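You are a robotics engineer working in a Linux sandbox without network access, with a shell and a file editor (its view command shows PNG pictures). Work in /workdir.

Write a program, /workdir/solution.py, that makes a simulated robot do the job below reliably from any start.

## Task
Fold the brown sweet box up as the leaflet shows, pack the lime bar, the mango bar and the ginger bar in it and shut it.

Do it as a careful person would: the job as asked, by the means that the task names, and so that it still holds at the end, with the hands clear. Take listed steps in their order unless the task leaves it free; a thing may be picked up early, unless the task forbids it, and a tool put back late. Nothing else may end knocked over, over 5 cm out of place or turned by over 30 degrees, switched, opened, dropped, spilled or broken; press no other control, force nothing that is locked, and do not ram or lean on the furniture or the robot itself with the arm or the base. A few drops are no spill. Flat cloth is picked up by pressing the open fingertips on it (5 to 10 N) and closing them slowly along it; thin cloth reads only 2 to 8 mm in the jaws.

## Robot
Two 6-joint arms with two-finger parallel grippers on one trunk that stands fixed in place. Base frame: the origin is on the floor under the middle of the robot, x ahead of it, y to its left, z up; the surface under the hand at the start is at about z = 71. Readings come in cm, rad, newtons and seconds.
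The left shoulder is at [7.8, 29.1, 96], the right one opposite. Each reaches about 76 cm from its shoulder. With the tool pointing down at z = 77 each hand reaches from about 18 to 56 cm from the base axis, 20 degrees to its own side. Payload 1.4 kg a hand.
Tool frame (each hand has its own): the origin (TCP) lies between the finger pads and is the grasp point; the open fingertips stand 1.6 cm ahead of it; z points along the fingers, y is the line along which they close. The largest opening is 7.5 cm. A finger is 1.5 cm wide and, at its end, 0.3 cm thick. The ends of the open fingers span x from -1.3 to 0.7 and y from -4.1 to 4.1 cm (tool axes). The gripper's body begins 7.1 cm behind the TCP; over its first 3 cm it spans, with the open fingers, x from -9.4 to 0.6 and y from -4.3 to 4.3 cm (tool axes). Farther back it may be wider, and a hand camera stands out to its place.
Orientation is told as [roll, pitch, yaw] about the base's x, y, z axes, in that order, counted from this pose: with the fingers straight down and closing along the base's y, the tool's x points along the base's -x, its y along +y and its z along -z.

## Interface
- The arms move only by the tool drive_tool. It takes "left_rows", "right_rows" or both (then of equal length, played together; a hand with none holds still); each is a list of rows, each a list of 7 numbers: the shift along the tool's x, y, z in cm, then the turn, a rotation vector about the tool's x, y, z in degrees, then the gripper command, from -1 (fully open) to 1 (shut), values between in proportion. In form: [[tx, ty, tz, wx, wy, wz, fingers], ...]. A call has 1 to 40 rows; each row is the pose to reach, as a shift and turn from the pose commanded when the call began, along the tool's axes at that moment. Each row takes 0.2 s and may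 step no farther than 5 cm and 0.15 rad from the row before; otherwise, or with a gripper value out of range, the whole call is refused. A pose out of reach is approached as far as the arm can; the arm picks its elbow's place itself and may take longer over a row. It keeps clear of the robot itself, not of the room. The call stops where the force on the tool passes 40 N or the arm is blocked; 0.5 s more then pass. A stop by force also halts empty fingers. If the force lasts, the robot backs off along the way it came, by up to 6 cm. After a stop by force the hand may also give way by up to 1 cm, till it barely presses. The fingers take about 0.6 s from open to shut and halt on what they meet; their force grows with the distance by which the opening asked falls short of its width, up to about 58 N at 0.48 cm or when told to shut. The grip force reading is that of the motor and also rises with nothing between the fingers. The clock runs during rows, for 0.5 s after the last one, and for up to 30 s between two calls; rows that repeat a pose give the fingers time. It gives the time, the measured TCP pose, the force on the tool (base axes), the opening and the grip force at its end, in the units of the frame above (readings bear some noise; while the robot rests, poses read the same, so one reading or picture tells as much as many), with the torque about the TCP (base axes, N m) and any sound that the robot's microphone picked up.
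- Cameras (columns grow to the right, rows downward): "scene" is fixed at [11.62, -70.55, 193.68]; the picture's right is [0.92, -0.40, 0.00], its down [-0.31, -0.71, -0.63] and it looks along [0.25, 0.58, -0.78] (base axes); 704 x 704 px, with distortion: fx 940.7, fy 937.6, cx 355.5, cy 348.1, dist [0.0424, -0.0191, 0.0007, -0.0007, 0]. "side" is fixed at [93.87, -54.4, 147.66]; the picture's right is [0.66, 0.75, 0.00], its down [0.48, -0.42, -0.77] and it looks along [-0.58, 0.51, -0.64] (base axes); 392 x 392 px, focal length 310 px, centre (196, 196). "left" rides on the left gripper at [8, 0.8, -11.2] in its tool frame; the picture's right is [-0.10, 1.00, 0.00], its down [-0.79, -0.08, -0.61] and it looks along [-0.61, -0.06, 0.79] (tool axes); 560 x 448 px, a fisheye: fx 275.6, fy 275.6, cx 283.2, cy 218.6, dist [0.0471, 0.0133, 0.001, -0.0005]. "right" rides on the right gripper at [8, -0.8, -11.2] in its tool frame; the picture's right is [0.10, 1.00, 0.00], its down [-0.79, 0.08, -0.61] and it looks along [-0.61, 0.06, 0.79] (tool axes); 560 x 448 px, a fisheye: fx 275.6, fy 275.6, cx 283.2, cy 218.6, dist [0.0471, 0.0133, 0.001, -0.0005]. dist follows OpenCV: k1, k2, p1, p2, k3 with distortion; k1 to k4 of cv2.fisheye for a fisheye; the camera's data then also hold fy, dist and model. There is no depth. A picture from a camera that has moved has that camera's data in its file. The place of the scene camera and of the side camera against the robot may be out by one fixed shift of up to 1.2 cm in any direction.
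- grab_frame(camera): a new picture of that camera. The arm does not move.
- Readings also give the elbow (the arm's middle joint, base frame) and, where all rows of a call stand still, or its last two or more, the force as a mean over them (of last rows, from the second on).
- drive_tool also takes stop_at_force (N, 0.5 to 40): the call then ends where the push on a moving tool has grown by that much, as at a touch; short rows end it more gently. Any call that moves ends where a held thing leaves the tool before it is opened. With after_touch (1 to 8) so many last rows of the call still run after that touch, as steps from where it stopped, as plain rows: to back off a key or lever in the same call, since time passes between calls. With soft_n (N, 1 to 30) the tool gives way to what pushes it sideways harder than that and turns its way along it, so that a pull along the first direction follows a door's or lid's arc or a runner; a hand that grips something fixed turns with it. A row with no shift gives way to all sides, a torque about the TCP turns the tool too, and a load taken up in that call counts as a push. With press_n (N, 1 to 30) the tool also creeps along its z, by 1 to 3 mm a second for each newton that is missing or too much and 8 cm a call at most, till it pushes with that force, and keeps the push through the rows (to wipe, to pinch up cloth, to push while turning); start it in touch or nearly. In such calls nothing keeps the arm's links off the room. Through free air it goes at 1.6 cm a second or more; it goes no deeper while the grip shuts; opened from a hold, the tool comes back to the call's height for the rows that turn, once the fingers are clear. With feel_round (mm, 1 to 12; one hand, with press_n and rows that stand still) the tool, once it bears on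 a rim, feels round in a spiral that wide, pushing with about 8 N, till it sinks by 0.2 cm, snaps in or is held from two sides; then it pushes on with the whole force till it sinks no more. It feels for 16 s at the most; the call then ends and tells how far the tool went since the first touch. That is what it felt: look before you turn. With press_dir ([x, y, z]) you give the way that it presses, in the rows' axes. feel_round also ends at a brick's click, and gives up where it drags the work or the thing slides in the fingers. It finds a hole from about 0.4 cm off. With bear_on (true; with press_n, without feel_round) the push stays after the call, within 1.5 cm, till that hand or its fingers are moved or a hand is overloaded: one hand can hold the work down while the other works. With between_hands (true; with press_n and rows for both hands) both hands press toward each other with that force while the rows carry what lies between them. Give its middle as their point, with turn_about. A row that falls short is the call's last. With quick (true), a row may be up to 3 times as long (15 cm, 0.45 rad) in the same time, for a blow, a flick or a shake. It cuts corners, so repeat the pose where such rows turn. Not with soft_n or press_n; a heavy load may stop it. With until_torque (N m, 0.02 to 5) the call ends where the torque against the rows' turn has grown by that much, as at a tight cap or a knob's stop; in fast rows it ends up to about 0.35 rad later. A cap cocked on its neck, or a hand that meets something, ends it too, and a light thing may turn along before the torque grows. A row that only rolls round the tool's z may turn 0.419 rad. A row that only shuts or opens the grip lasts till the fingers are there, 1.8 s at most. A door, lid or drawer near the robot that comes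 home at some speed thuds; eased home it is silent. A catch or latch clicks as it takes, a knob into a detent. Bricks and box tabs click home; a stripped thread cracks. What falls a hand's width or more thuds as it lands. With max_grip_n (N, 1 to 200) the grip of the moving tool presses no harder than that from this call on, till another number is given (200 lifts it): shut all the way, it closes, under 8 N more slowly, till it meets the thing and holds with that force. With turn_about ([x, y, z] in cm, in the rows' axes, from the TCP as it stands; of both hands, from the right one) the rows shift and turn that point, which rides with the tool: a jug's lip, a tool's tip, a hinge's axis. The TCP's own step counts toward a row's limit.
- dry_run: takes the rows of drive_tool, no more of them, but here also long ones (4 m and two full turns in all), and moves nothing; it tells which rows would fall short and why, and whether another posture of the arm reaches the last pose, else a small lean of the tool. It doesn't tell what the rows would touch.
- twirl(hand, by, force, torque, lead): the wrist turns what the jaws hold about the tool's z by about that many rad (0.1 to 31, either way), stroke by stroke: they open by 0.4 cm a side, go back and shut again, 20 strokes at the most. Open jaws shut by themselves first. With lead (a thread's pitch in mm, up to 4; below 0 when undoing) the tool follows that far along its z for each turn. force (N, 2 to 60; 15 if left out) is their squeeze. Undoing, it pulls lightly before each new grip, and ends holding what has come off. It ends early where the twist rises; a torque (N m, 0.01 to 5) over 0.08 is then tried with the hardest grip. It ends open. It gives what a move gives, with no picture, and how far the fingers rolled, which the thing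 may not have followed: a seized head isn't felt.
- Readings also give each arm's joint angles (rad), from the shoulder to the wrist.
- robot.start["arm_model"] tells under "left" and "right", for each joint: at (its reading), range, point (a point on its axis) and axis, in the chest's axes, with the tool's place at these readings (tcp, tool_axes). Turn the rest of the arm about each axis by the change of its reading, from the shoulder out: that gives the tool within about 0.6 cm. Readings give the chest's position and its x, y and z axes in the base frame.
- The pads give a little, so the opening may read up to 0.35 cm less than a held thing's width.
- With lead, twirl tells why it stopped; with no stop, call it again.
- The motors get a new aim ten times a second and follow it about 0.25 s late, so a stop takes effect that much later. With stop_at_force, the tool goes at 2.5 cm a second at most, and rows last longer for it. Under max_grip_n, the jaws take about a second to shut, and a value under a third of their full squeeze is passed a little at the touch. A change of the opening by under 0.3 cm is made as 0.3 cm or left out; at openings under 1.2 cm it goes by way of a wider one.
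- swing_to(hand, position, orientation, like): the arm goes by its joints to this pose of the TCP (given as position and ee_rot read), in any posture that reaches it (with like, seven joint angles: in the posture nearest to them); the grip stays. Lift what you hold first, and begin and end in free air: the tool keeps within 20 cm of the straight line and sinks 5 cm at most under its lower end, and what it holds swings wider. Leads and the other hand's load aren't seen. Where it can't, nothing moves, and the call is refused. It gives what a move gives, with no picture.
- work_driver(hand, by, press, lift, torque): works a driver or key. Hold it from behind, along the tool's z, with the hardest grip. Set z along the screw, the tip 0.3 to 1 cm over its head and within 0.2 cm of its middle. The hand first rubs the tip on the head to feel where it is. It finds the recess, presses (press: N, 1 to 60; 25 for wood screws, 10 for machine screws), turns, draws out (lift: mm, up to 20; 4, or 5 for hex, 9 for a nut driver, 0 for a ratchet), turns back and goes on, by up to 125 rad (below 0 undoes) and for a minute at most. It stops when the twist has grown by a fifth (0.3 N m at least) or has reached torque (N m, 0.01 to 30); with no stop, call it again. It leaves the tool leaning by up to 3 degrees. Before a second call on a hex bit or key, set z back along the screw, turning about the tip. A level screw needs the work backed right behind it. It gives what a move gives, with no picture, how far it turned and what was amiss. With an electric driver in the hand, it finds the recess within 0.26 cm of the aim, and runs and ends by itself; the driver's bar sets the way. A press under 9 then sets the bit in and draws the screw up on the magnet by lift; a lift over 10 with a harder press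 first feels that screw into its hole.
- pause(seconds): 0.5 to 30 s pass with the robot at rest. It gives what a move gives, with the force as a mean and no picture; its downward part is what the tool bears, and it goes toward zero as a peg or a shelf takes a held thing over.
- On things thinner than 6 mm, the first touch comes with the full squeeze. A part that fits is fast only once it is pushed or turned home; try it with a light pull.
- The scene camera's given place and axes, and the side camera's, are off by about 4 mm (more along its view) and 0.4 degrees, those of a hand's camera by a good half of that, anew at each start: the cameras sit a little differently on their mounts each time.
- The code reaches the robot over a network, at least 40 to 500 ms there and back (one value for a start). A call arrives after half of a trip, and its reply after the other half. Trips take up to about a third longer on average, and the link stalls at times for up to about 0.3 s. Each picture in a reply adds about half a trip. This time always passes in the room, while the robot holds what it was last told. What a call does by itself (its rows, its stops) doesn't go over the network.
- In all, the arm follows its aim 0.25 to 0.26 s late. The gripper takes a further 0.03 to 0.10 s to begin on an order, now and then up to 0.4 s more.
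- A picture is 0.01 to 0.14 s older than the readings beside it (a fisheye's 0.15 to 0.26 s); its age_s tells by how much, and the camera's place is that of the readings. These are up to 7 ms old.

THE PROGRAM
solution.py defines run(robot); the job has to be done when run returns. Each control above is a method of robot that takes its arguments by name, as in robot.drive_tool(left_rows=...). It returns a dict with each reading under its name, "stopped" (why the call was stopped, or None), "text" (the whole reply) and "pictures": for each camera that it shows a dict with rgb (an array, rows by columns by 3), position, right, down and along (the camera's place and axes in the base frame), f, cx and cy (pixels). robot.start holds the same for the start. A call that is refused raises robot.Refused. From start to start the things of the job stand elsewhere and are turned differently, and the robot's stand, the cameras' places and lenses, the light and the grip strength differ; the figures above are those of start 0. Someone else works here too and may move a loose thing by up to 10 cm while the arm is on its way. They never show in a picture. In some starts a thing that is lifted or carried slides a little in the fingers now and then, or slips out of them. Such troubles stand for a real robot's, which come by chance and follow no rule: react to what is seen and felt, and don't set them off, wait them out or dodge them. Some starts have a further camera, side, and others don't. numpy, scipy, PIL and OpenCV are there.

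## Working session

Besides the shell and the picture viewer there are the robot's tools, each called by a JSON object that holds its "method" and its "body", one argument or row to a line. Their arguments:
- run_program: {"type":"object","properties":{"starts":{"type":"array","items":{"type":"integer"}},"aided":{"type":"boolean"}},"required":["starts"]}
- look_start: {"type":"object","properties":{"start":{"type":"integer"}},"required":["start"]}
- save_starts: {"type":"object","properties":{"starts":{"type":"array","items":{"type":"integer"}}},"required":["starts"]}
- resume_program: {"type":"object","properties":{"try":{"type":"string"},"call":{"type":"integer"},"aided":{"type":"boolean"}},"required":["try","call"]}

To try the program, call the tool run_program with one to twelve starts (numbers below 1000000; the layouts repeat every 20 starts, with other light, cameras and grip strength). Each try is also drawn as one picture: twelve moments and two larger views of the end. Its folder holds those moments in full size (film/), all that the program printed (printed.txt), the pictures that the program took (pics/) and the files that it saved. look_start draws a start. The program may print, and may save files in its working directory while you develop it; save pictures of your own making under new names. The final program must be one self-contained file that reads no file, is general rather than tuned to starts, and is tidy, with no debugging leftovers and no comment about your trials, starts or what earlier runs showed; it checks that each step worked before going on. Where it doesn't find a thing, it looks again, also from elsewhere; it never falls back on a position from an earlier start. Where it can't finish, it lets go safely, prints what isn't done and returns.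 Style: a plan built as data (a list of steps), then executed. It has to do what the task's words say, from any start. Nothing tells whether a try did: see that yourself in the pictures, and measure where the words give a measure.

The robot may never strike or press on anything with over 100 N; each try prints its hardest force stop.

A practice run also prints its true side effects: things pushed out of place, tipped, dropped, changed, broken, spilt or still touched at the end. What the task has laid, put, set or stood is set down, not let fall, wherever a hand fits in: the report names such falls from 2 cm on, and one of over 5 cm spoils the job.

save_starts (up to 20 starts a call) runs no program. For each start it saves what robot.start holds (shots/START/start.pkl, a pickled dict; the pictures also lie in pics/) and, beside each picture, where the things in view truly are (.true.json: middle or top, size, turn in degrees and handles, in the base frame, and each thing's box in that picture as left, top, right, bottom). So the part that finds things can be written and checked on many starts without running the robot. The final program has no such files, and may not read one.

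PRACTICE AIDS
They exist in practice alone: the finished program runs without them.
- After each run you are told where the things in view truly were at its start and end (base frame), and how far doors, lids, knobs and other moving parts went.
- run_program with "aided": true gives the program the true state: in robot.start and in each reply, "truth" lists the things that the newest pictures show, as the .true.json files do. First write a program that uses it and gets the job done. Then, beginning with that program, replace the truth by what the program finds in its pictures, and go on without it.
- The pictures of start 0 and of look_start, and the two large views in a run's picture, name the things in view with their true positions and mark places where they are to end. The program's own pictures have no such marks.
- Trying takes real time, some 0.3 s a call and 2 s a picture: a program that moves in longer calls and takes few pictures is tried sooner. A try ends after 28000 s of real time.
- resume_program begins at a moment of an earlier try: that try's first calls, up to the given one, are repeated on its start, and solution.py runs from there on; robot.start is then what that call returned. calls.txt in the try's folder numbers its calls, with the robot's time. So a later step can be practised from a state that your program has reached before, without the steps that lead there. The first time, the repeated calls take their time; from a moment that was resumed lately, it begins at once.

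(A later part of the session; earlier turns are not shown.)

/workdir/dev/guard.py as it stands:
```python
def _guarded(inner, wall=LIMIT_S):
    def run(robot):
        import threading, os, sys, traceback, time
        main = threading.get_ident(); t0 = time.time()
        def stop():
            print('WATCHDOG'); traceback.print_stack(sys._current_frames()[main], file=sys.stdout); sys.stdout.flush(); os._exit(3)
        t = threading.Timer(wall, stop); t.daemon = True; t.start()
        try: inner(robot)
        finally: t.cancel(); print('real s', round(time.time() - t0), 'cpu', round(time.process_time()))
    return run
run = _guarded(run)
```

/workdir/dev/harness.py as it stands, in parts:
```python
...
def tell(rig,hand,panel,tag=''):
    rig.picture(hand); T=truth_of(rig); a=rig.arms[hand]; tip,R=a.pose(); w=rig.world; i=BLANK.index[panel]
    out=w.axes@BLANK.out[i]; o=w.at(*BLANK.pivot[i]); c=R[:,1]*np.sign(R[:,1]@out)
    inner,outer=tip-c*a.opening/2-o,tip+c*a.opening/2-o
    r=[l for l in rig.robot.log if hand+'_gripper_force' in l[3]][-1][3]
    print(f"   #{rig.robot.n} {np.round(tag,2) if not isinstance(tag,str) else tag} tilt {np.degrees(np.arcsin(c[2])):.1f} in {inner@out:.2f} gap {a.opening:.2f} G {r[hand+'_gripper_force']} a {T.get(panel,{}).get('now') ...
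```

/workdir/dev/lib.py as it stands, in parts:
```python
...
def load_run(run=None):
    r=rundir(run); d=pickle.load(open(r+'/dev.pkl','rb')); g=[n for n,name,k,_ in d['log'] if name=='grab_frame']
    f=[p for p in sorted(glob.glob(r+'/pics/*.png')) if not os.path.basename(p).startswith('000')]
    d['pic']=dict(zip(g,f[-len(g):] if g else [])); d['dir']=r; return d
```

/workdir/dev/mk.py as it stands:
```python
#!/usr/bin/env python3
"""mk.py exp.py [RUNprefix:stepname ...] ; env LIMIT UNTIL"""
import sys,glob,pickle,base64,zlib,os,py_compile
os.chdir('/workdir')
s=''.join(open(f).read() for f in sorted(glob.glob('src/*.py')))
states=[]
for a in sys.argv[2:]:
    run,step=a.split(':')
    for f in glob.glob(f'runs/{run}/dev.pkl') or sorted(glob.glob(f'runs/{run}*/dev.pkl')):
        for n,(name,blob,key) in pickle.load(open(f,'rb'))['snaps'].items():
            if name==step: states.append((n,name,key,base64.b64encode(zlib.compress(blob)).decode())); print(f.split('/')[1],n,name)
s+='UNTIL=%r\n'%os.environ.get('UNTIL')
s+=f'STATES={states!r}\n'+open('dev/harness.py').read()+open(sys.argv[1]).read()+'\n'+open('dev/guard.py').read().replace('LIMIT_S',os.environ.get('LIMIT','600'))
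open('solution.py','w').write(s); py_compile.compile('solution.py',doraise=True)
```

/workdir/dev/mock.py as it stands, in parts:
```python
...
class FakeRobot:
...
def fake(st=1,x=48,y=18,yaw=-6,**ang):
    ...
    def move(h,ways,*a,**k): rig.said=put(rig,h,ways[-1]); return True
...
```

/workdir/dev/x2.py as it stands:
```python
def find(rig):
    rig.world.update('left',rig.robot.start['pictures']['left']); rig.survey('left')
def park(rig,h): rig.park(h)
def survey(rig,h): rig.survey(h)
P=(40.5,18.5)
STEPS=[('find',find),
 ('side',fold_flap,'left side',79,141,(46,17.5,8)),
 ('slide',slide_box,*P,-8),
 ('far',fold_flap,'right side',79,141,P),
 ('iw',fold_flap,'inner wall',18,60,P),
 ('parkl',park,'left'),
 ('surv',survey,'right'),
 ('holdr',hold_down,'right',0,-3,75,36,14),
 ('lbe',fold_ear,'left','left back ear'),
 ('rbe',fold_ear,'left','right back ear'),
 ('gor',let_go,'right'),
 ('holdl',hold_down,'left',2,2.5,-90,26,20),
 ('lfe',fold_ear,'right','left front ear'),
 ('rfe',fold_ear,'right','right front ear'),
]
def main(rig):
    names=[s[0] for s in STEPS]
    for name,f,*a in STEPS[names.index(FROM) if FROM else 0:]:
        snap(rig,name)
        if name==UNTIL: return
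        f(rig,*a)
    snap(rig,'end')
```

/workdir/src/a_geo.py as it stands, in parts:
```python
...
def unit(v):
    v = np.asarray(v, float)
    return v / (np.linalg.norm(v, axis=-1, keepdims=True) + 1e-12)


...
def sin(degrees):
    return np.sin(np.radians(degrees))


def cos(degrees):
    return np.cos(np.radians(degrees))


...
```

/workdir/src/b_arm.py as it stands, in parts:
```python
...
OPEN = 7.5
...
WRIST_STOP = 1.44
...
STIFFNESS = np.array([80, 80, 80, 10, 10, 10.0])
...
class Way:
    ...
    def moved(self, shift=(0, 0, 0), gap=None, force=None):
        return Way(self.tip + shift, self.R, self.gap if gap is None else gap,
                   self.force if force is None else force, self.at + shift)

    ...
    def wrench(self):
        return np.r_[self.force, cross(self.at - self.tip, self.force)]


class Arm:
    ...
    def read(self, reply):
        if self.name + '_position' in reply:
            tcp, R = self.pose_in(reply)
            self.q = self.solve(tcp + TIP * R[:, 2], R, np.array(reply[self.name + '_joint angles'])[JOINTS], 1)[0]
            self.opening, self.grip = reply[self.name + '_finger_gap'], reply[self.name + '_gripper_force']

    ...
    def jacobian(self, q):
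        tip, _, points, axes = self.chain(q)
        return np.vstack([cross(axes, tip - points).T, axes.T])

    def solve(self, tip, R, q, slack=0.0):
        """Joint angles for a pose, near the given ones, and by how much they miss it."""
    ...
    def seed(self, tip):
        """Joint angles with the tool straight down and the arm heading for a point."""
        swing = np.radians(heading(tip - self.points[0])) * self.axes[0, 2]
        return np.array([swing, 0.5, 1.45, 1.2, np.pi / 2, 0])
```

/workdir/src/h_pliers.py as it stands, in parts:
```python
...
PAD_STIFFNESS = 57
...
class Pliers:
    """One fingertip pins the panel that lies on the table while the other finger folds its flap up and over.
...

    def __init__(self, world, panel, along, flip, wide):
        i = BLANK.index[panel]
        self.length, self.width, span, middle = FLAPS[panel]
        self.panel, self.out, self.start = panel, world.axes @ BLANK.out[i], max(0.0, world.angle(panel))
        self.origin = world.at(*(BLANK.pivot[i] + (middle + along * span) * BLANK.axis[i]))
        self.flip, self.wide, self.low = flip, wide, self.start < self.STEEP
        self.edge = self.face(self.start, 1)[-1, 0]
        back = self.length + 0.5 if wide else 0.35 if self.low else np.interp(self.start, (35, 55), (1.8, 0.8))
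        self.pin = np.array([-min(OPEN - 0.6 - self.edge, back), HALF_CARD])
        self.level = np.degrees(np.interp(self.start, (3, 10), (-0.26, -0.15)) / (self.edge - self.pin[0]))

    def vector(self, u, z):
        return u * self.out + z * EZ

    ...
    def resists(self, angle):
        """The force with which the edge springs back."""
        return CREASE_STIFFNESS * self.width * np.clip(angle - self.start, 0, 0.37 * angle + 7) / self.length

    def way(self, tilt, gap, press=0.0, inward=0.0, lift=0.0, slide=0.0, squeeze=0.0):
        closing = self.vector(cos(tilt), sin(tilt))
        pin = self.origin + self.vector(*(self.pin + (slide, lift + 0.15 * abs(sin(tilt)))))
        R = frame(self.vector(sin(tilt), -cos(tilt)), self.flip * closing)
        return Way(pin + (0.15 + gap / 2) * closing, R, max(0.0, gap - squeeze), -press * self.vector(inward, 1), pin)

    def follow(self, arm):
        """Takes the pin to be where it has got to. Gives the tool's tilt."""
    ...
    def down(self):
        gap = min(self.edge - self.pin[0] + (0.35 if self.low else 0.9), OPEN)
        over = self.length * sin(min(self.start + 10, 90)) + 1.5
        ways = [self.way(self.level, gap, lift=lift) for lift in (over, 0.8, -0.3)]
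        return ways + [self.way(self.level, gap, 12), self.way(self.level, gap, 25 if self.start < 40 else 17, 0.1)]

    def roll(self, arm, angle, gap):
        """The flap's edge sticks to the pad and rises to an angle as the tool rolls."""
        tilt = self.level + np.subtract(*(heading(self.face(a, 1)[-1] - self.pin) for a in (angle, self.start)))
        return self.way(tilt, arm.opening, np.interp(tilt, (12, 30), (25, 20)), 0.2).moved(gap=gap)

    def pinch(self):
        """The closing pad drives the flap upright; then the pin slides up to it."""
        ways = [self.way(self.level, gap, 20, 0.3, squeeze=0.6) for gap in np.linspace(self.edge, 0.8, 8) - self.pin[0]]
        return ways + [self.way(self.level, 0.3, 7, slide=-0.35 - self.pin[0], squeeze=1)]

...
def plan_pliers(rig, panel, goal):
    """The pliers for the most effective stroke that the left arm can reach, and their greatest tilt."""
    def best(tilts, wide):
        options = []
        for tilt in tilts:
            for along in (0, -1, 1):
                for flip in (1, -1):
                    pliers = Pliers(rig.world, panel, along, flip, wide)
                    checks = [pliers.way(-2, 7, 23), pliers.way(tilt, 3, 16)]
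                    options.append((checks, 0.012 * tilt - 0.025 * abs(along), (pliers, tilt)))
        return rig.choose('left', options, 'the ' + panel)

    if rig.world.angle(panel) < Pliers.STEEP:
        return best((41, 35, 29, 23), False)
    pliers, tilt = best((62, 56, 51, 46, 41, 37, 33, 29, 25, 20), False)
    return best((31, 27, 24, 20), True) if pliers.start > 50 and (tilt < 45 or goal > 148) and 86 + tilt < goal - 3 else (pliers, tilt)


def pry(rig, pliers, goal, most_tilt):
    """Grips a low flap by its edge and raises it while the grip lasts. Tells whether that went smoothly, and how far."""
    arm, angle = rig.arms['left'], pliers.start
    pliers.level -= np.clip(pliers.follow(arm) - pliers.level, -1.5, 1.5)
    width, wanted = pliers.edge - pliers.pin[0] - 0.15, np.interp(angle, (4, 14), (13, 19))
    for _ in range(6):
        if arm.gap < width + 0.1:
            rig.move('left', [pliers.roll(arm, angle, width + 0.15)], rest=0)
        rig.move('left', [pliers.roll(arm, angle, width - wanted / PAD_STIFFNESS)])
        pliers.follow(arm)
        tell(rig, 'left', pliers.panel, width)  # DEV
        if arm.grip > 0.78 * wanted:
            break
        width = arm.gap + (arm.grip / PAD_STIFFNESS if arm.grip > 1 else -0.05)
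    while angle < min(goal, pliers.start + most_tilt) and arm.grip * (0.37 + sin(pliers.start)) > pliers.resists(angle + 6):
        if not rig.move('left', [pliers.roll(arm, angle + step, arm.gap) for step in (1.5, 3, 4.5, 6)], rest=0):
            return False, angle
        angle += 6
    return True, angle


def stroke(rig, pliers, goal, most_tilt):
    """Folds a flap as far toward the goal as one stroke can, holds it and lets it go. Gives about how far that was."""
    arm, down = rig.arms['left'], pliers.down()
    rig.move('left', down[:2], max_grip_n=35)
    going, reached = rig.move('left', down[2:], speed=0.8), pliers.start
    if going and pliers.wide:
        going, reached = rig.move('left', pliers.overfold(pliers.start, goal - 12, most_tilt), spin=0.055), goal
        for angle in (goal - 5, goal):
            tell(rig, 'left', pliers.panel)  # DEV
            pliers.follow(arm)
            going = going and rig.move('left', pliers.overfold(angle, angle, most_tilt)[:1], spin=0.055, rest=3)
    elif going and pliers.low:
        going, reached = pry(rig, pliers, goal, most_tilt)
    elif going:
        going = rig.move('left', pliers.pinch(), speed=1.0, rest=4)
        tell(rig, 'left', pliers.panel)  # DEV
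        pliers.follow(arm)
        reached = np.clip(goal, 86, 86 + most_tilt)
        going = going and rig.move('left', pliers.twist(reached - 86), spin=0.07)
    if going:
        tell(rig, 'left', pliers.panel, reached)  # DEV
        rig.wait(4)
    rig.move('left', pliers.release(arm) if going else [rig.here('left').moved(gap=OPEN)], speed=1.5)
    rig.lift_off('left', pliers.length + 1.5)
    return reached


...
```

```bash
cd /workdir; cut -c1-150 runs/041_start1/out.txt | head -150
```

```text
== find @1 t=1.1
  #1 l WIDE 0.95/173 box 46.9 17.6 -8 err(-1.6 -0.8 -0.6 -2 t0)
  #3 l 0.97/213 box 46.8 17.9 -6 err(-1.7 -0.5 -0.4 -0 t0)
== side @4 t=5.2
  #6 l 0.91/56 box 46.6 17.8 -6 err(-1.9 -0.6 -0.0 -0 t0)
   #10 4.79 tilt -3.6 in 0.14 gap 4.49 G 1.5 a 0.0
   #13 4.59 tilt -3.5 in 0.01 gap 4.49 G 6.3 a -0.0
   #16 4.47 tilt -2.9 in -0.01 gap 4.47 G 16.6 a 0.3
   #22 30.0 tilt 26.3 in 0.17 gap 4.37 G 9.6 a 28.4
  #28 l 0.91/62 box 46.7 17.8 -6 err(-1.9 -0.5 -0.0 1 t0) ls 9/10
   #32 4.89 tilt -2.6 in -0.12 gap 4.56 G 0.0 a 10.2
   #35 4.56 tilt -1.6 in -0.10 gap 4.49 G 15.1 a 11.0
   #41 39.1 tilt 27.3 in 0.05 gap 4.39 G 8.4 a 40.0
  #47 l 0.91/63 box 46.8 17.6 -7 err(-1.8 -0.6 0.0 0 t0) ls 18/19
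   #51 4.73 tilt -2.3 in -0.10 gap 4.41 G 5.8 a 18.6
   #54 4.49 tilt -2.1 in -0.17 gap 4.37 G 16.5 a 18.5
   #59 stopped in row 4 (left hand): the held thing left the tool; the commanded pose is now the measured one
  #65 l 0.91/66 box 46.9 17.6 -7 err(-1.8 -0.6 0.1 -0 t0)
   #69 4.63 tilt -1.7 in -0.02 gap 4.33 G 5.8 a 20.9
   #72 4.4 tilt -1.5 in -0.02 gap 4.28 G 20.0 a 20.9
   #77 stopped in row 4 (left hand): the held thing left the tool; the commanded pose is now the measured one
  #83 l 0.91/70 box 47.4 17.8 -7 err(-1.9 -0.5 0.1 0 t0)
   #87 4.6 tilt -2.2 in -0.10 gap 4.24 G 0.1 a 23.9
   #90 4.22 tilt -1.4 in -0.03 gap 4.09 G 21.8 a 24.7
   #96 53.94 tilt 28.1 in 0.07 gap 3.99 G 6.9 a 55.3
  #102 l 0.91/71 box 47.5 17.7 -7 err(-1.8 -0.5 0.1 -0 t0) ls 28/28
   #106 4.42 tilt -2.6 in -0.09 gap 4.09 G 0.6 a 27.5
   #109 4.04 tilt -1.7 in -0.03 gap 3.95 G 20.4 a 28.7
   #115 58.07 tilt 28.3 in 0.09 gap 3.82 G 6.6 a 60.0
  #121 l 0.92/74 box 47.6 17.7 -7 err(-1.9 -0.4 0.1 1 t0)
   #125  tilt -2.6 in -0.72 gap 0.23 G 34.5 a 86.6
   #127 111.0 tilt 19.2 in -2.87 gap 0.27 G 37.9 a 104.4
  #133 l WIDE 0.93/90 box 50.4 17.0 -7 err(-1.8 -0.4 0.1 0 t0) ls 61/60
  #135 l 0.91/91 box 50.3 16.8 -7 err(-1.9 -0.6 0.0 -0 t0)
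   #139  tilt 20.8 in -3.94 gap 3.63 G 0.3 a 120.1
   #141  tilt 19.9 in -3.88 gap 3.17 G 1.5 a 134.9
   #143 139.68 tilt 20.1 in -3.72 gap 2.94 G 4.1 a 137.1
  #149 l 0.94/93 box 50.3 16.6 -7 err(-1.9 -0.9 0.1 -0 t0) ls 80/81
== slide @150 t=238.1
  #152 l 0.88/105 box 50.6 16.5 -7 err(-1.6 -1.0 0.0 -0 t0) ls 78/81
  #159 l 0.92/102 box 40.6 18.5 -8 err(-1.5 -0.8 -0.0 1 t0)
== far @160 t=256.3
  #162 l 0.90/91 box 40.3 18.5 -8 err(-1.8 -0.8 0.0 1 t0)
   #166 5.23 tilt -3.0 in -0.55 gap 5.02 G 0.1 a 0.9
   #169 4.95 tilt -2.6 in -0.56 gap 4.83 G 6.8 a 1.0
   #172 4.84 tilt -2.3 in -0.59 gap 4.83 G 7.3 a 1.3
   #175 4.74 tilt -2.2 in -0.57 gap 4.81 G 16.0 a 1.3
   #178 12.0 tilt 7.9 in -0.36 gap 4.47 G 0.1 a 0.0
  #184 l 0.89/92 box 39.8 18.7 -8 err(-1.8 -0.7 0.0 -0 t0)
   #189 5.35 tilt -2.5 in -0.68 gap 5.10 G 0.1 a 0.0
   #192 5.07 tilt -2.2 in -0.65 gap 5.02 G 13.0 a 0.0
   #194 6.0 tilt 3.1 in -0.65 gap 4.75 G 0.1 a 0.9
  #200 l 0.90/91 box 39.6 18.7 -8 err(-1.8 -0.7 0.0 -0 t0)
   #205 5.42 tilt -2.2 in -0.66 gap 5.10 G 0.0 a 0.8
   #208 5.15 tilt -2.5 in -0.67 gap 5.06 G 10.3 a 0.4
   #212 18.3 tilt 13.3 in -0.67 gap 5.00 G 7.0 a 17.8
  #218 l 0.91/90 box 39.3 18.6 -8 err(-1.9 -0.8 0.0 0 t0) rs 3/4
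   #223 5.39 tilt -2.7 in -0.72 gap 5.06 G 0.0 a 4.3
   #226 5.11 tilt -2.4 in -0.62 gap 4.98 G 8.2 a 4.9
   #229 5.03 tilt -2.7 in -0.68 gap 4.98 G 7.0 a 4.4
   #232 4.92 tilt -2.6 in -0.86 gap 4.98 G 15.8 a 4.8
   #235 15.44 tilt 7.9 in -0.63 gap 4.79 G 6.2 a 13.7
  #241 l 0.90/89 box 39.0 18.7 -7 err(-1.8 -0.8 0.0 1 t0)
   #246 5.35 tilt -1.9 in -0.62 gap 5.10 G 0.2 a 5.1
   #249 5.07 tilt -2.0 in -0.59 gap 4.96 G 8.9 a 5.1
   #252 4.99 tilt -2.5 in -0.70 gap 4.91 G 10.4 a 4.7
   #256 22.55 tilt 13.8 in -0.58 gap 4.85 G 7.3 a 20.5
  #262 l 0.94/134 box 38.5 18.8 -7 err(-2.0 -0.7 0.0 -0 t0)
  #270 l 0.95/140 box 40.1 18.6 -6 err(-1.9 -0.5 0.0 -0 t0)
  #272 l 0.80/62 box 40.2 18.5 -7 err(-1.8 -0.6 0.0 -1 t0)
   #276 5.25 tilt -2.9 in -0.65 gap 5.12 G 8.4 a 7.3
   #279 5.17 tilt -2.6 in -0.70 gap 5.08 G 11.3 a 6.9
   #283 22.3 tilt 13.0 in -0.69 gap 5.00 G 6.3 a 24.4
  #289 l 0.82/58 box 40.0 18.6 -7 err(-1.8 -0.6 0.0 0 t0) rs 7/9
   #293 5.26 tilt -2.0 in -0.67 gap 5.02 G 2.4 a 10.2
   #296 5.04 tilt -1.7 in -0.75 gap 5.00 G 15.0 a 10.6
   #300 25.34 tilt 13.8 in -0.56 gap 4.85 G 7.0 a 27.3
  #306 l 0.81/57 box 39.9 18.5 -7 err(-1.7 -0.6 0.0 0 t0) rs 10/11
   #310 5.27 tilt -1.5 in -0.77 gap 5.02 G 0.2 a 12.3
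   #313 4.92 tilt -0.8 in -0.59 gap 4.81 G 11.1 a 13.2
   #316 4.82 tilt -1.2 in -0.55 gap 4.79 G 16.9 a 12.7
   #320 28.34 tilt 14.6 in -0.51 gap 4.62 G 6.2 a 29.4
  #326 l 0.79/53 box 39.5 18.6 -7 err(-1.7 -0.6 -0.0 0 t0)
   #330 5.21 tilt -1.8 in -0.77 gap 5.00 G 3.5 a 13.7
   #333 4.96 tilt -0.9 in -0.70 gap 4.85 G 9.8 a 15.0
   #336 4.83 tilt -0.7 in -0.61 gap 4.85 G 16.2 a 14.9
   #340 29.48 tilt 14.8 in -0.52 gap 4.66 G 6.1 a 31.4
  #346 l 0.81/53 box 39.2 18.5 -7 err(-1.7 -0.7 -0.0 0 t0)
   #351 5.28 tilt -1.5 in -0.82 gap 5.06 G 3.4 a 13.7
   #354 5.02 tilt -0.9 in -0.73 gap 4.83 G 8.5 a 14.6
   #357 4.85 tilt -1.4 in -0.65 gap 4.79 G 11.7 a 14.0
   #360 4.74 tilt -1.4 in -0.72 gap 4.58 G 11.3 a 14.8
   #363 4.62 tilt -0.9 in -0.58 gap 4.54 G 11.4 a 14.5
   #366 4.5 tilt -0.8 in -0.51 gap 4.41 G 14.1 a 14.5
   #371 36.57 tilt 19.7 in -0.81 gap 4.22 G 5.0 a 35.0
  #377 l 0.78/52 box 38.2 18.6 -8 err(-1.6 -0.6 -0.0 0 t0) rs 17/16
   #382 5.32 tilt -1.2 in -0.84 gap 5.04 G 2.6 a 15.5
   #385 5.03 tilt -0.8 in -0.96 gap 4.91 G 10.2 a 16.6
   #388 4.87 tilt -0.4 in -0.85 gap 4.68 G 10.2 a 17.4
   #391 4.72 tilt -1.2 in -0.82 gap 4.51 G 10.1 a 17.1
   #394 4.56 tilt -0.6 in -0.75 gap 4.49 G 11.8 a 16.9
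   #397 4.44 tilt -0.7 in -0.77 gap 4.30 G 19.1 a 17.2
   #403 46.77 tilt 24.3 in -1.09 gap 4.20 G 6.0 a 41.8
  #409 l 0.93/124 box 36.8 18.7 -8 err(-1.7 -0.7 0.0 -0 t0)
  #417 l 0.93/141 box 39.7 18.3 -7 err(-1.9 -0.6 0.0 0 t0)
  #419 l 0.84/59 box 39.8 18.2 -7 err(-1.8 -0.7 0.0 0 t0)
   #423 4.99 tilt -2.0 in -0.56 gap 4.79 G 10.3 a 20.8
   #426 4.83 tilt -1.8 in -0.57 gap 4.75 G 10.9 a 20.8
   #429 4.69 tilt -1.5 in -0.52 gap 4.51 G 10.0 a 21.5
   #432 4.53 tilt -1.1 in -0.36 gap 4.41 G 11.2 a 21.8
   #435 4.4 tilt -1.5 in -0.28 gap 4.28 G 16.1 a 21.5
   #438 stopped in row 4 (left hand): the held thing left the tool; the commanded pose is now the measured one
Traceback (most recent call last):
  File "solution.py", line 1310, in run
    try: main(rig)
         ~~~~^^^^^
  File "solution.py", line 1347, in main
    f(rig,*a)
    ~^^^^^^^^
  File "solution.py", line 1081, in fold_flap
    raise Failed(f'the {panel} does not stay folded')
<run_path>.Failed: the right side does not stay folded
```

```bash
cd /workdir; cut -c1-150 runs/041_start16/out.txt | head -130
```

```text
== find @1 t=1.1
  #1 l WIDE 0.94/199 box 47.9 15.8 28 err(1.6 -0.6 0.2 -3 t0)
  #3 l 0.94/177 box 47.8 16.2 30 err(1.5 -0.2 0.4 -1 t0)
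== side @4 t=4.9
  #6 l 0.91/91 box 47.7 16.1 30 err(1.4 -0.3 0.3 -1 t0)
   #10 4.76 tilt -3.0 in 0.19 gap 4.58 G 3.3 a 0.0
   #13 4.59 tilt -3.1 in 0.21 gap 4.47 G 7.8 a -0.0
   #16 4.5 tilt -3.0 in 0.26 gap 4.40 G 10.1 a -0.0
   #19 4.45 tilt -2.9 in 0.23 gap 4.40 G 8.6 a -0.0
   #22 4.37 tilt -2.9 in 0.21 gap 4.40 G 17.3 a 0.0
   #28 30.0 tilt 26.7 in 0.19 gap 4.33 G 13.2 a 28.8
  #34 l 0.88/111 box 47.7 16.1 30 err(1.4 -0.2 0.2 0 t0) ls 9/9
   #38 4.77 tilt -2.8 in -0.05 gap 4.53 G 4.1 a 9.3
   #41 4.56 tilt -2.6 in -0.07 gap 4.50 G 12.8 a 9.4
   #46 33.07 tilt 20.7 in -0.12 gap 4.42 G 7.3 a 32.9
  #52 l 0.89/108 box 47.9 16.1 30 err(1.5 -0.2 0.2 -0 t0) ls 14/14
   #56 4.68 tilt -2.6 in -0.01 gap 4.45 G 6.5 a 14.0
   #59 4.46 tilt -2.4 in -0.02 gap 4.40 G 21.7 a 14.3
   #65 44.19 tilt 27.3 in -0.01 gap 4.30 G 8.0 a 44.5
  #71 l 0.89/112 box 47.9 16.1 30 err(1.4 -0.2 0.2 -0 t0) ls 22/22
   #75 4.62 tilt -2.7 in -0.12 gap 4.33 G 1.9 a 21.8
   #78 4.32 tilt -2.3 in -0.15 gap 4.30 G 15.8 a 22.5
   #84 51.66 tilt 26.6 in -0.14 gap 4.10 G 4.7 a 53.5
  #90 l 0.90/116 box 48.0 16.1 29 err(1.5 -0.2 0.2 0 t0) ls 29/28
   #94 4.54 tilt -2.4 in -0.32 gap 4.33 G 0.0 a 28.1
   #97 4.16 tilt -2.6 in -0.29 gap 3.90 G 4.0 a 34.3
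   #99 stopped in row 2 (left hand): the held thing left the tool; the commanded pose is now the measured one
   #100 3.89 tilt -2.3 in 0.02 gap 3.55 G 0.2 a 33.4
   #102 stopped in row 2 (left hand): the force on the tool passed its limit at 40 N (the readings are from after the stop); the commanded pose is now
   #103 3.51 tilt -3.0 in -0.35 gap 3.08 G 1.4 a 45.3
   #106 3.2 tilt -2.9 in -0.62 gap 2.92 G 1.4 a 49.4
   #109 2.89 tilt -2.3 in -0.63 gap 2.65 G 2.2 a 53.9
   #111 34.7 tilt 3.0 in -0.66 gap 2.60 G 0.0 a 59.7
  #118 l 0.87/92 box 48.3 16.6 30 err(1.5 -0.3 0.2 -0 t0) ls 32/32
  #120 l 0.88/129 box 48.3 16.5 29 err(1.5 -0.4 0.1 -1 t0)
   #124  tilt -2.3 in -0.29 gap 0.23 G 37.1 a 87.1
   #126 115.0 tilt 22.7 in -2.42 gap 0.28 G 35.0 a 107.1
  #132 l WIDE 0.84/136 box 50.6 17.1 29 err(1.5 -0.4 0.1 -0 t0) ls 62/62
  #134 l 0.88/142 box 50.5 17.3 29 err(1.4 -0.2 0.1 0 t0)
   #138  tilt 20.4 in -3.96 gap 3.65 G 0.0 a 110.0
   #140  tilt 19.9 in -3.79 gap 3.15 G 0.6 a 117.0
   #142 139.68 tilt 19.7 in -3.75 gap 2.88 G 1.3 a 126.9
  #148 l 0.86/148 box 50.8 17.5 29 err(1.4 -0.1 0.2 0 t0) ls 73/74
   #152  tilt 20.4 in -4.82 gap 3.95 G 0.1 a 127.8
   #154  tilt 20.0 in -4.72 gap 3.60 G 2.6 a 136.1
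   #156 147.68 tilt 20.2 in -4.55 gap 3.23 G 1.0 a 136.3
  #162 l 0.86/152 box 51.0 17.6 29 err(1.4 -0.1 0.2 0 t0) ls 79/80
== slide @163 t=240.0
  #165 l 0.88/97 box 50.8 17.5 29 err(1.2 -0.2 0.2 -0 t0)
  #172 l 0.88/100 box 40.0 18.6 -7 err(1.0 -0.0 0.4 -0 t0)
== far @173 t=257.5
  #175 l 0.85/78 box 40.3 18.4 -8 err(1.3 -0.2 0.4 -1 t0)
   #179 5.19 tilt -2.9 in -0.40 gap 5.25 G 17.8 a 1.5
   #183 18.0 tilt 14.0 in -0.14 gap 5.08 G 7.0 a 20.5
  #189 l 0.85/72 box 40.2 18.4 -8 err(1.4 -0.2 0.4 0 t0) rs 5/6
   #193 5.25 tilt -2.2 in -0.55 gap 5.25 G 12.5 a 7.4
   #197 22.89 tilt 13.8 in -0.42 gap 5.15 G 6.7 a 26.0
  #203 l 0.81/74 box 40.0 18.4 -8 err(1.3 -0.2 0.3 0 t0) rs 9/10
   #207 5.12 tilt -1.8 in -0.40 gap 5.05 G 12.8 a 10.5
   #211 26.66 tilt 15.0 in -0.17 gap 4.95 G 6.3 a 29.3
  #217 l 0.86/71 box 39.9 18.4 -8 err(1.3 -0.2 0.3 0 t0)
   #221 5.18 tilt -1.5 in -0.52 gap 5.15 G 17.2 a 13.2
   #225 29.07 tilt 15.5 in -0.32 gap 4.95 G 4.8 a 32.6
  #231 l 0.83/72 box 39.7 18.4 -8 err(1.4 -0.2 0.3 0 t0)
   #235 5.07 tilt -1.8 in -0.41 gap 4.97 G 13.5 a 14.9
   #238 4.97 tilt -1.5 in -0.45 gap 4.95 G 17.5 a 15.3
   #242 31.95 tilt 15.8 in -0.19 gap 4.75 G 4.6 a 34.3
  #248 l 0.85/76 box 39.4 18.4 -8 err(1.3 -0.2 0.3 -0 t0)
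   #252 5.03 tilt -1.6 in -0.40 gap 4.97 G 13.0 a 16.3
   #255 4.92 tilt -1.4 in -0.29 gap 4.70 G 7.8 a 17.4
   #258 4.73 tilt -2.0 in -0.29 gap 4.60 G 14.0 a 16.8
   #261 4.64 tilt -1.9 in -0.35 gap 4.45 G 6.5 a 16.6
   #264 4.42 tilt -1.3 in -0.36 gap 4.35 G 17.6 a 17.6
   #268 stopped in row 4 (left hand): the held thing left the tool; the commanded pose is now the measured one
  #274 l 0.83/57 box 38.4 18.6 -9 err(1.4 -0.2 0.3 0 t0)
   #278 5.11 tilt -1.4 in -0.44 gap 4.92 G 11.3 a 18.2
   #281 4.98 tilt -2.0 in -0.44 gap 4.80 G 12.2 a 17.4
   #284 4.86 tilt -1.6 in -0.46 gap 4.70 G 7.9 a 17.4
   #287 4.66 tilt -1.0 in -0.34 gap 4.40 G 5.7 a 18.5
   #290 4.43 tilt -1.7 in -0.41 gap 4.35 G 18.5 a 17.5
   #294 stopped in row 4 (left hand): the held thing left the tool; the commanded pose is now the measured one
  #300 l 0.93/129 box 37.6 18.7 -9 err(1.5 -0.4 0.4 -0 t0) rs 14/17
  #309 l 0.94/146 box 40.9 18.2 -8 err(1.4 -0.4 0.4 0 t0) rs 14/17
  #311 l 0.89/62 box 40.8 18.3 -8 err(1.3 -0.3 0.3 0 t0) rs 14/17
   #315 5.1 tilt -1.1 in -0.50 gap 4.95 G 9.1 a 18.9
   #318 4.93 tilt -0.9 in -0.51 gap 4.90 G 16.3 a 19.2
   #321 26.34 tilt 9.8 in -0.26 gap 4.72 G 5.2 a 31.2
  #327 l 0.86/64 box 40.6 18.5 -8 err(1.4 -0.1 0.3 0 t0) rs 18/19
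   #331 5.01 tilt -1.4 in -0.45 gap 4.85 G 4.7 a 20.5
   #334 4.76 tilt -0.7 in -0.44 gap 4.70 G 14.9 a 21.6
   #338 35.91 tilt 15.8 in -0.10 gap 4.53 G 4.7 a 39.5
  #344 l 0.85/68 box 40.4 18.5 -8 err(1.4 -0.2 0.3 -0 t0)
   #349 5.18 tilt -0.8 in -0.71 gap 5.05 G 8.9 a 19.9
   #352 5.0 tilt -0.5 in -0.64 gap 4.85 G 12.0 a 21.1
   #355 4.88 tilt -1.1 in -0.53 gap 4.70 G 11.9 a 19.9
   #358 4.76 tilt -1.2 in -0.54 gap 4.62 G 9.2 a 19.7
   #361 4.58 tilt -0.8 in -0.44 gap 4.35 G 8.5 a 20.8
   #364 4.4 tilt -1.2 in -0.49 gap 4.33 G 17.6 a 19.8
   #369 stopped in row 2 (left hand): the held thing left the tool; the commanded pose is now the measured one
  #375 l 0.89/61 box 39.4 18.7 -9 err(1.5 -0.2 0.3 0 t0)
   #379 4.71 tilt -2.0 in -0.23 gap 4.53 G 14.8 a 20.9
   #382 4.63 tilt -2.1 in -0.25 gap 4.42 G 8.1 a 20.5
   #385 4.44 tilt -1.6 in -0.23 gap 4.30 G 12.3 a 21.4
   #388 4.33 tilt -1.6 in -0.22 gap 4.25 G 19.7 a 21.5
   #392 stopped in row 4 (left hand): the held thing left the tool; the commanded pose is now the measured one
  #398 l 0.87/63 box 38.8 18.8 -10 err(1.6 -0.3 0.3 -1 t0)
   #403 5.15 tilt -1.4 in -0.77 gap 4.90 G 2.9 a 21.5
   #406 4.87 tilt -0.9 in -0.61 gap 4.65 G 8.5 a 22.4
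   #409 4.68 tilt -1.1 in -0.58 gap 4.50 G 11.3 a 22.5
   #412 4.55 tilt -1.1 in -0.58 gap 4.42 G 10.8 a 22.3
   #415 4.41 tilt -0.7 in -0.50 gap 4.20 G 10.1 a 23.7
   #418 4.25 tilt -1.3 in -0.56 gap 4.20 G 20.4 a 22.9
   #421 stopped in row 4 (left hand): the held thing left the tool; the commanded pose is now the measured one
Traceback (most recent call last):
  File "solution.py", line 1310, in run
    try: main(rig)
         ~~~~^^^^^
  File "solution.py", line 1347, in main
    f(rig,*a)
    ~^^^^^^^^
  File "solution.py", line 1081, in fold_flap
    raise Failed(f'the {panel} does not stay folded')
<run_path>.Failed: the right side does not stay folded
```

```bash
cd /workdir; cat > dev/st.py <<'E'
exec(open('/workdir/dev/lib.py').read())
for run in sys.argv[1:]:
    d=load_run(run); L=[l for l in d['log'] if 'left_finger_gap' in l[3]]
    for i,l in enumerate(L):
        if 'left the tool' in str(l[3].get('stopped')):
            print(run[-3:],' | '.join(f"#{m[0]} c{(1-m[2]['left_rows'][-1][6])*3.75:.2f} g{m[3]['left_finger_gap']} G{m[3]['left_gripper_force']} Fz{m[3]['left_wrist_force'][2]:.0f}" for m in L[i-3:i+1] if 'left_rows' in m[2]), l[3]['stopped'][:18])
E
python3 dev/st.py 041_start1 041_start16; cat dev/lg.py; python3 dev/lg.py 041_start1 84 96;  python3 dev/lg.py 041_start1 66 78
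```

```text
rt1 #56 c4.16 g4.3 G13.4 Fz24 | #57 c4.16 g4.28 G11.9 Fz23 | #58 c4.16 g4.26 G10.4 Fz21 | #59 c4.16 g4.07 G0.2 Fz1 stopped in row 4 (
rt1 #74 c4.06 g4.22 G17.8 Fz24 | #75 c4.06 g4.2 G10.2 Fz23 | #76 c4.06 g4.18 G8.6 Fz22 | #77 c4.06 g4.07 G3.2 Fz1 stopped in row 4 (
rt1 #434 c4.06 g4.28 G16.1 Fz20 | #436 c4.06 g4.26 G13.8 Fz17 | #437 c4.06 g4.22 G12.3 Fz13 | #438 c4.06 g4.05 G2.5 Fz2 stopped in row 4 (
t16 #95 c4.31 g4.33 G0.0 Fz25 | #96 c3.82 g3.9 G4.0 Fz24 | #98 c4.04 g4.12 G0.0 Fz25 | #99 c3.56 g3.55 G0.2 Fz0 stopped in row 2 (
t16 #265 c4.09 g4.33 G15.7 Fz18 | #266 c4.09 g4.3 G14.2 Fz16 | #267 c4.09 g4.25 G12.5 Fz13 | #268 c4.09 g4.05 G0.1 Fz-0 stopped in row 4 (
t16 #291 c4.10 g4.35 G16.8 Fz19 | #292 c4.10 g4.28 G13.5 Fz15 | #293 c4.10 g4.25 G11.7 Fz14 | #294 c4.10 g4.05 G0.1 Fz-1 stopped in row 4 (
t16 #366 c4.07 g4.28 G14.7 Fz16 | #367 c4.07 g4.22 G11.0 Fz14 | #368 c4.07 g4.2 G10.2 Fz10 | #369 c4.07 g4.05 G0.0 Fz0 stopped in row 2 (
t16 #389 c3.99 g4.2 G16.4 Fz18 | #390 c3.99 g4.15 G14.2 Fz15 | #391 c3.99 g4.12 G13.0 Fz12 | #392 c3.99 g3.95 G2.4 Fz-0 stopped in row 4 (
t16 #417 c3.92 g4.2 G20.4 Fz21 | #419 c3.92 g4.15 G16.6 Fz17 | #420 c3.92 g4.1 G14.5 Fz15 | #421 c3.92 g3.88 G0.2 Fz1 stopped in row 4 (
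exec(open('/workdir/dev/lib.py').read())
d=load_run(sys.argv[1]); a,b=int(sys.argv[2]),int(sys.argv[3]); h=sys.argv[4] if len(sys.argv)>4 else 'left'
for n,name,k,r in d['log']:
    if a<=n<=b and h+'_position' in r: print(n,name[:5],len(k.get(h+'_rows',[])),'t',r['time_s'],r[h+'_position'],'F',r[h+'_wrist_force'],'T',r[h+'_torque'],r[h+'_finger_gap'],r[h+'_gripper_force'])
84 drive 4 t 117.3 [38.78, 18.53, 75.86] F [-0.1, -0.3, 0.2] T [-0.03, 0.0, 0.04] 5.19 0.1
85 drive 11 t 120.2 [38.63, 18.25, 74.82] F [-2.4, 0.7, 23.2] T [-0.01, -0.44, 0.01] 5.17 0.3
86 drive 2 t 121.2 [39.13, 18.18, 74.85] F [-4.2, 1.4, 23.0] T [0.07, -0.36, 0.03] 4.24 0.1
88 drive 1 t 122.3 [39.23, 18.27, 74.88] F [-3.7, -0.1, 25.1] T [0.09, -0.31, 0.01] 4.24 0.1
89 drive 2 t 123.3 [39.19, 18.26, 74.87] F [-3.7, 1.1, 23.6] T [-0.01, -0.23, -0.07] 4.09 21.8
91 drive 4 t 125.7 [39.47, 18.37, 74.89] F [-5.6, 0.9, 24.5] T [-0.05, -0.24, -0.03] 4.09 11.8
92 drive 4 t 127.2 [39.73, 18.43, 74.91] F [-8.1, 1.6, 24.2] T [0.02, -0.3, 0.07] 4.07 10.8
93 drive 4 t 128.6 [39.98, 18.5, 74.91] F [-8.1, 1.6, 23.4] T [-0.06, -0.27, 0.01] 4.05 9.7
94 drive 4 t 130.1 [40.22, 18.52, 74.89] F [-8.8, 2.8, 22.1] T [-0.17, -0.25, -0.02] 4.03 8.1
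95 drive 4 t 131.5 [40.44, 18.56, 74.85] F [-5.6, 2.0, 20.3] T [-0.09, -0.16, -0.03] 3.99 6.9
66 drive 4 t 93.0 [38.12, 18.37, 75.97] F [0.3, 0.0, -0.6] T [0.02, 0.01, 0.0] 5.17 0.1
67 drive 11 t 95.8 [38.03, 18.11, 74.84] F [-2.1, 0.5, 22.9] T [0.03, -0.5, 0.05] 5.17 0.1
68 drive 2 t 97.4 [38.46, 17.95, 74.89] F [-3.1, 1.6, 22.3] T [-0.01, -0.29, -0.04] 4.33 5.8
70 drive 1 t 98.9 [38.45, 18.09, 74.9] F [-5.1, 2.0, 23.4] T [0.0, -0.32, 0.01] 4.6 0.2
71 drive 2 t 99.9 [38.51, 17.96, 74.9] F [-3.4, 0.8, 22.5] T [0.0, -0.22, -0.02] 4.28 20.0
73 drive 4 t 101.5 [38.82, 18.15, 74.95] F [-6.7, 1.6, 23.9] T [-0.08, -0.32, -0.1] 4.24 19.5
74 drive 4 t 102.9 [39.09, 18.26, 74.94] F [-6.7, 0.9, 23.6] T [-0.1, -0.31, -0.11] 4.22 17.8
75 drive 4 t 104.3 [39.34, 18.3, 74.95] F [-6.9, 2.4, 23.4] T [-0.08, -0.26, -0.08] 4.2 10.2
76 drive 4 t 105.8 [39.57, 18.37, 74.94] F [-8.0, 2.5, 22.2] T [-0.11, -0.26, 0.02] 4.18 8.6
77 drive 4 t 107.6 [39.4, 18.6, 75.66] F [1.7, -1.0, 0.7] T [0.02, -0.03, 0.05] 4.07 3.2
78 drive 2 t 108.6 [38.72, 18.63, 76.11] F [-0.9, -1.5, 4.4] T [-0.03, -0.04, -0.01] 7.46 0.0
```

```bash
cd /workdir; cat > dev/t7.py <<'E'
exec(open('/workdir/dev/mock.py').read())
def cap(rig,panel,t,k,flip,along=0):
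    p=Pliers(rig.world,panel,along,flip,False); arm=rig.arms['left']; w=p.way(t,4.3,25,k)
    true,miss=arm.solve(w.tip,w.R,arm.seed(w.tip),0.15); J=arm.jacobian(true); b=J@(0.01*J.T@w.wrench()/STIFFNESS)
    ok=miss<0.1 and true[3]<WRIST_STOP and abs(true[5])<2.0 and abs(true[4]-np.pi/2)<1.5
    return 25*min(11.3/np.linalg.norm(b[:3]),0.37/np.linalg.norm(b[3:])) if ok else 0
for panel,poses in (('right side',[(40.5,18.5,-8),(39,26,-8),(39,26,20),(40.5,18.5,30),(42,22,50),(42,22,70),(40.5,24,-40),(40.5,24,-60)]),('left side',[(46,17.5,-8),(46,17.5,25),(46,17.5,-25),(50,17.5,0),(44,20,50)])):
  for x,y,yaw in poses:
    rig=fake(1,x,y,yaw)
    print(panel,x,y,yaw,' | '.join(f'k{k} '+' '.join(f'{max(cap(rig,panel,t,k,f) for f in (1,-1)):.0f}' for t in (0,15,25,33,41)) for k in (0.2,0,-0.2)))
E
python3 dev/t7.py; grep -h "blocked" runs/*/out.txt runs/*/printed.txt | cut -c1-220 | sort | uniq -c | head
```

```text
right side 40.5 18.5 -8 k0.2 24 17 15 13 13 | k0 34 24 19 17 16 | k-0.2 42 37 28 24 20
right side 39 26 -8 k0.2 25 18 15 13 12 | k0 37 25 20 17 16 | k-0.2 47 41 30 24 21
right side 39 26 20 k0.2 28 20 17 16 16 | k0 41 29 23 21 19 | k-0.2 49 47 35 29 26
right side 40.5 18.5 30 k0.2 30 23 20 19 19 | k0 40 31 26 24 23 | k-0.2 45 45 36 31 28
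right side 42 22 50 k0.2 33 26 23 22 22 | k0 43 35 30 27 26 | k-0.2 45 47 39 35 31
right side 42 22 70 k0.2 40 33 30 27 25 | k0 49 42 37 33 30 | k-0.2 46 51 46 41 36
right side 40.5 24 -40 k0.2 28 20 17 16 16 | k0 39 28 23 21 19 | k-0.2 46 44 34 28 25
right side 40.5 24 -60 k0.2 31 24 21 20 20 | k0 43 33 28 25 24 | k-0.2 47 48 39 33 30
left side 46 17.5 -8 k0.2 73 46 32 25 0 | k0 40 56 43 33 0 | k-0.2 25 40 46 40 0
left side 46 17.5 25 k0.2 64 44 32 26 0 | k0 47 53 41 32 0 | k-0.2 33 44 45 39 0
left side 46 17.5 -25 k0.2 73 46 31 25 0 | k0 40 56 43 33 0 | k-0.2 25 39 46 40 0
left side 50 17.5 0 k0.2 60 43 31 0 0 | k0 37 47 39 0 0 | k-0.2 24 36 40 0 0
left side 44 20 50 k0.2 56 44 34 29 25 | k0 52 52 43 36 30 | k-0.2 41 49 49 43 36
      1    #121 stopped in row 26 (left hand): the arm was blocked (hand on something outside); the commanded pose is now the measured one
      1    #140 stopped in row 26 (left hand): the arm was blocked (hand on something outside); the commanded pose is now the measured one
      1    #172 stopped in row 33 (left hand): the arm was blocked (hand on something outside); the commanded pose is now the measured one
      1    #193 stopped in row 26 (left hand): the arm was blocked (hand on something outside); the commanded pose is now the measured one
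      1    #199 stopped in row 4 (left hand): the arm was blocked (hand on something outside); the commanded pose is now the measured one
      1    #212 stopped in row 4 (left hand): the arm was blocked (hand on something outside); the commanded pose is now the measured one
      1    #225 stopped in row 5 (left hand): the arm was blocked; the commanded pose is now the measured one
```

```bash
cd /workdir
python3 - <<'E'
import re
p='/workdir/src/h_pliers.py'; s=open(p).read()
s=s.replace("""    def __init__(self, world, panel, along, flip, wide):""","""    def __init__(self, world, panel, along, flip, wide):""")
s=s.replace("""        self.flip, self.wide, self.low = flip, wide, self.start < self.STEEP
""","""        self.flip, self.wide, self.low = flip, wide, self.start < self.STEEP
        self.away = max(0, self.out @ unit((self.origin - world.arms['left'].points[0]) * (1, 1, 0)))
""")
s=s.replace("""        closing = self.vector(cos(tilt), sin(tilt))
        pin = self.origin""","""        closing = self.vector(cos(tilt), sin(tilt))
        inward -= self.away * np.clip(tilt / 20, 0, 1) * (inward + 0.15)
        pin = self.origin""")
s=s.replace("(0.35 if self.low else 0.9), OPEN)","(0.7 if self.low else 0.9), OPEN)")
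a=s.index("    def roll(self"); b=s.index("    def pinch(self")
s=s[:a]+'''    def roll(self, arm, tilt, gap):
        """The flap's edge sticks to the pad and rises as the tool rolls."""
        return self.way(tilt, arm.opening, np.interp(tilt, (15, 33), (25, 21)), 0.2).moved(gap=gap)

'''+s[b:]
s=s.replace("return best((41, 35, 29, 23), False)","return best((40, 37, 34, 31, 28, 25, 22), False)")
s=s.replace("checks = [pliers.way(-2, 7, 23), pliers.way(tilt, 3, 16)]","checks = [pliers.way(-2, 7, 23), pliers.way(tilt, 4.2, 21, 0.2) if pliers.low else pliers.way(tilt, 3, 16)]")
a=s.index("def pry("); b=s.index("def stroke(")
s=s[:a]+'''def grip_edge(rig, pliers):
    """Closes on a low flap's edge, which slides the pin into the crease. Tells whether the edge resists."""
    arm = rig.arms['left']
    pliers.level -= np.clip(pliers.follow(arm) - pliers.level, -1.5, 1.5)
    width, wanted = pliers.edge - 0.2, np.interp(pliers.start, (3, 13), (16, 22))
    for _ in range(4):
        if arm.gap < width + 0.1:
            rig.move('left', [pliers.roll(arm, pliers.level, width + 0.15)], rest=0)
        rig.move('left', [pliers.roll(arm, pliers.level, width - wanted / PAD_STIFFNESS)])
        pliers.follow(arm)
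        tell(rig, 'left', pliers.panel, width)  # DEV
        if arm.grip > 0.72 * wanted:
            break
        if pliers.start > 22 and arm.grip < 6 and arm.opening < pliers.edge - 0.5:
            return False
        width = arm.gap + (arm.grip / PAD_STIFFNESS if arm.grip > 1 else -0.05)
    return True


def pry(rig, pliers, goal, most_tilt):
    """Raises a flap that is gripped by its edge while the grip lasts. Tells whether that went smoothly, and how far."""
    arm, risen = rig.arms['left'], 0
    most = min(goal - pliers.start, most_tilt - pliers.level)
    while risen < most and arm.grip * (0.4 + sin(pliers.start)) > pliers.resists(pliers.start + risen + 5):
        steps = np.linspace(risen, min(risen + 6, most), 5)[1:]
        if not rig.move('left', [pliers.roll(arm, pliers.level + step, arm.gap) for step in steps], rest=0):
            return False, pliers.start + risen
        risen = steps[-1]
    return True, pliers.start + risen


'''+s[b:]
s=s.replace("    elif going and pliers.low:\n","    elif going and pliers.low and grip_edge(rig, pliers):\n")
s=s.replace("""    def pinch(self):
        \"\"\"The closing pad drives the flap upright; then the pin slides up to it.\"\"\"
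        ways = [self.way(self.level, gap, 20, 0.3, squeeze=0.6) for gap in np.linspace(self.edge, 0.8, 8) - self.pin[0]]
""","""    def pinch(self, arm):
        \"\"\"The closing pad drives the flap upright; then the pin slides up to it.\"\"\"
        gaps = np.linspace(min(self.edge - self.pin[0], arm.opening), 0.8 - self.pin[0], 8)
        ways = [self.way(self.level, gap, 20, 0.3, squeeze=0.6) for gap in gaps]
""").replace("pliers.pinch()","pliers.pinch(arm)")
open(p,'w').write(s)
E
LIMIT=1500 dev/mk.py dev/x2.py 041:far
```

```text
041_start1 160 far
041_start16 173 far
```

{"method": "resume_program", "body": {
  "try": "041_start1",
  "call": 160,
  "aided": true
}}

```text
start 1: the program ran to its end; ended at 651 s after 208 calls; force stops 0; side effects: sweets is still touched; picture: runs/042_start1/film.png
truly, at the start (base frame, cm): brown sweet box middle [48.5, 18.4, 73.1], turned -6.0 degrees; lime bar middle [40.9, -11.4, 74.7], turned -91.0 degrees; brown sweet box inside top [48.5, 18.5, 73.3], turned -6.0 degrees; mango bar middle [48.9, -11.4, 74.7], turned -91.0 degrees; ginger bar middle [56.9, -11.5, 74.7], turned -91.0 degrees; brown sweet box left side middle [38.0, 19.6, 73.1], turned to -0.0 degrees (shut 90.0, open 0.0); brown sweet box left front ear middle [36.9, 9.9, 73.1], turned to -0.0 degrees (shut 90.0, open 0.0); brown sweet box left back ear middle [39.1, 29.0, 73.1], turned to 0.0 degrees (shut 90.0, open 0.0); sweets board middle [48.9, -11.4, 73.4], turned -91.0 degrees; brown sweet box front wall middle [47.4, 8.9, 73.1], turned to -0.0 degrees (shut 90.0, open 0.0); brown sweet box wall top middle [47.1, 6.2, 73.1], turned to -0.0 degrees (shut 90.0, open 0.0); brown sweet box back wall middle [49.5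, 27.8, 73.1], turned to -0.0 degrees (shut 90.0, open 0.0); brown sweet box inner wall middle [46.8, 3.6, 73.1], turned to 0.0 degrees (shut 90.0, open 0.0); brown sweet box left lid wing middle [41.2, 38.2, 73.1], turned to 0.0 degrees (shut 90.0, open 0.0); brown sweet box right side middle [58.9, 17.2, 73.1], turned to -0.0 degrees (shut 90.0, open 0.0); brown sweet box lid middle [50.6, 36.8, 73.1], turned to 0.0 degrees (shut 90.0, open 0.0)
truly, at the end (base frame, cm): brown sweet box middle [41.8, 18.7, 73.1], turned -9.0 degrees; lime bar middle [40.9, -11.4, 74.7], turned -91.0 degrees; brown sweet box inside top [41.9, 18.9, 73.3], turned -9.0 degrees; mango bar middle [48.9, -11.4, 74.7], turned -91.0 degrees; ginger bar middle [56.9, -11.5, 74.7], turned -91.0 degrees; brown sweet box right back ear middle [49.6, 23.9, 76.4], turned to 100.8 degrees (shut 90.0, open 0.0); brown sweet box back wall middle [43.3, 28.1, 73.1], turned to 0.0 degrees (shut 90.0, open 0.0); brown sweet box left front ear middle [34.7, 13.5, 76.3], turned to 101.0 degrees (shut 90.0, open 0.0); brown sweet box right side middle [50.9, 17.2, 75.3], turned to 63.4 degrees (shut 90.0, open 0.0); brown sweet box left back ear middle [36.5, 26.0, 76.2], turned to 100.7 degrees (shut 90.0, open 0.0); brown sweet box left side middle [33.0, 20.1, 75.4], turned to 70.8 degrees (shut 90.0, open 0.0); brown sweet box front wall middle [40.3, 9.3, 73.2], turned to 0.0 degrees (shut 90.0, open 0.0); brown sweet box wall top middle [39.9, 6.7, 73.2], turned to -0.0 degrees (shut 90.0, open 0.0); brown sweet box inner wall middle [39.5, 4.3, 74.2], turned to 26.0 degrees (shut 90.0, open 0.0); brown sweet box right front ear middle [49.4, 7.6, 75.2], turned to -0.6 degrees (shut 90.0, open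 0.0); brown sweet box lid middle [44.8, 37.0, 73.1], turned to -0.0 degrees (shut 90.0, open 0.0)
truly, parts that move: brown sweet box left side turns from 90 (shut) to 0 (open) degrees: -0 at the start, -0 to 137.5 on the way, 70.8 at the end; brown sweet box left front ear turns from 90 (shut) to 0 (open) degrees: -0 at the start, -6.4 to 172 on the way, 101 at the end; brown sweet box left back ear turns from 90 (shut) to 0 (open) degrees: 0 at the start, -6.3 to 172 on the way, 100.7 at the end; brown sweet box front wall turns from 90 (shut) to 0 (open) degrees: -0 at the start, -0.2 to 0.7 on the way, 0 at the end; brown sweet box wall top turns from 90 (shut) to 0 (open) degrees: -0 at the start, -0.4 to 3 on the way, -0 at the end; brown sweet box back wall turns from 90 (shut) to 0 (open) degrees: -0 at the start, -0.1 to 0.1 on the way, 0 at the end; brown sweet box inner wall turns from 90 (shut) to 0 (open) degrees: 0 at the start, 0 to 50.3 on the way, 26 at the end; brown sweet box left lid wing turns from 90 (shut) to 0 (open) degrees: 0 at the start, 0 to 0.2 on the way, 0.2 at the end
real s 544 cpu 23
```

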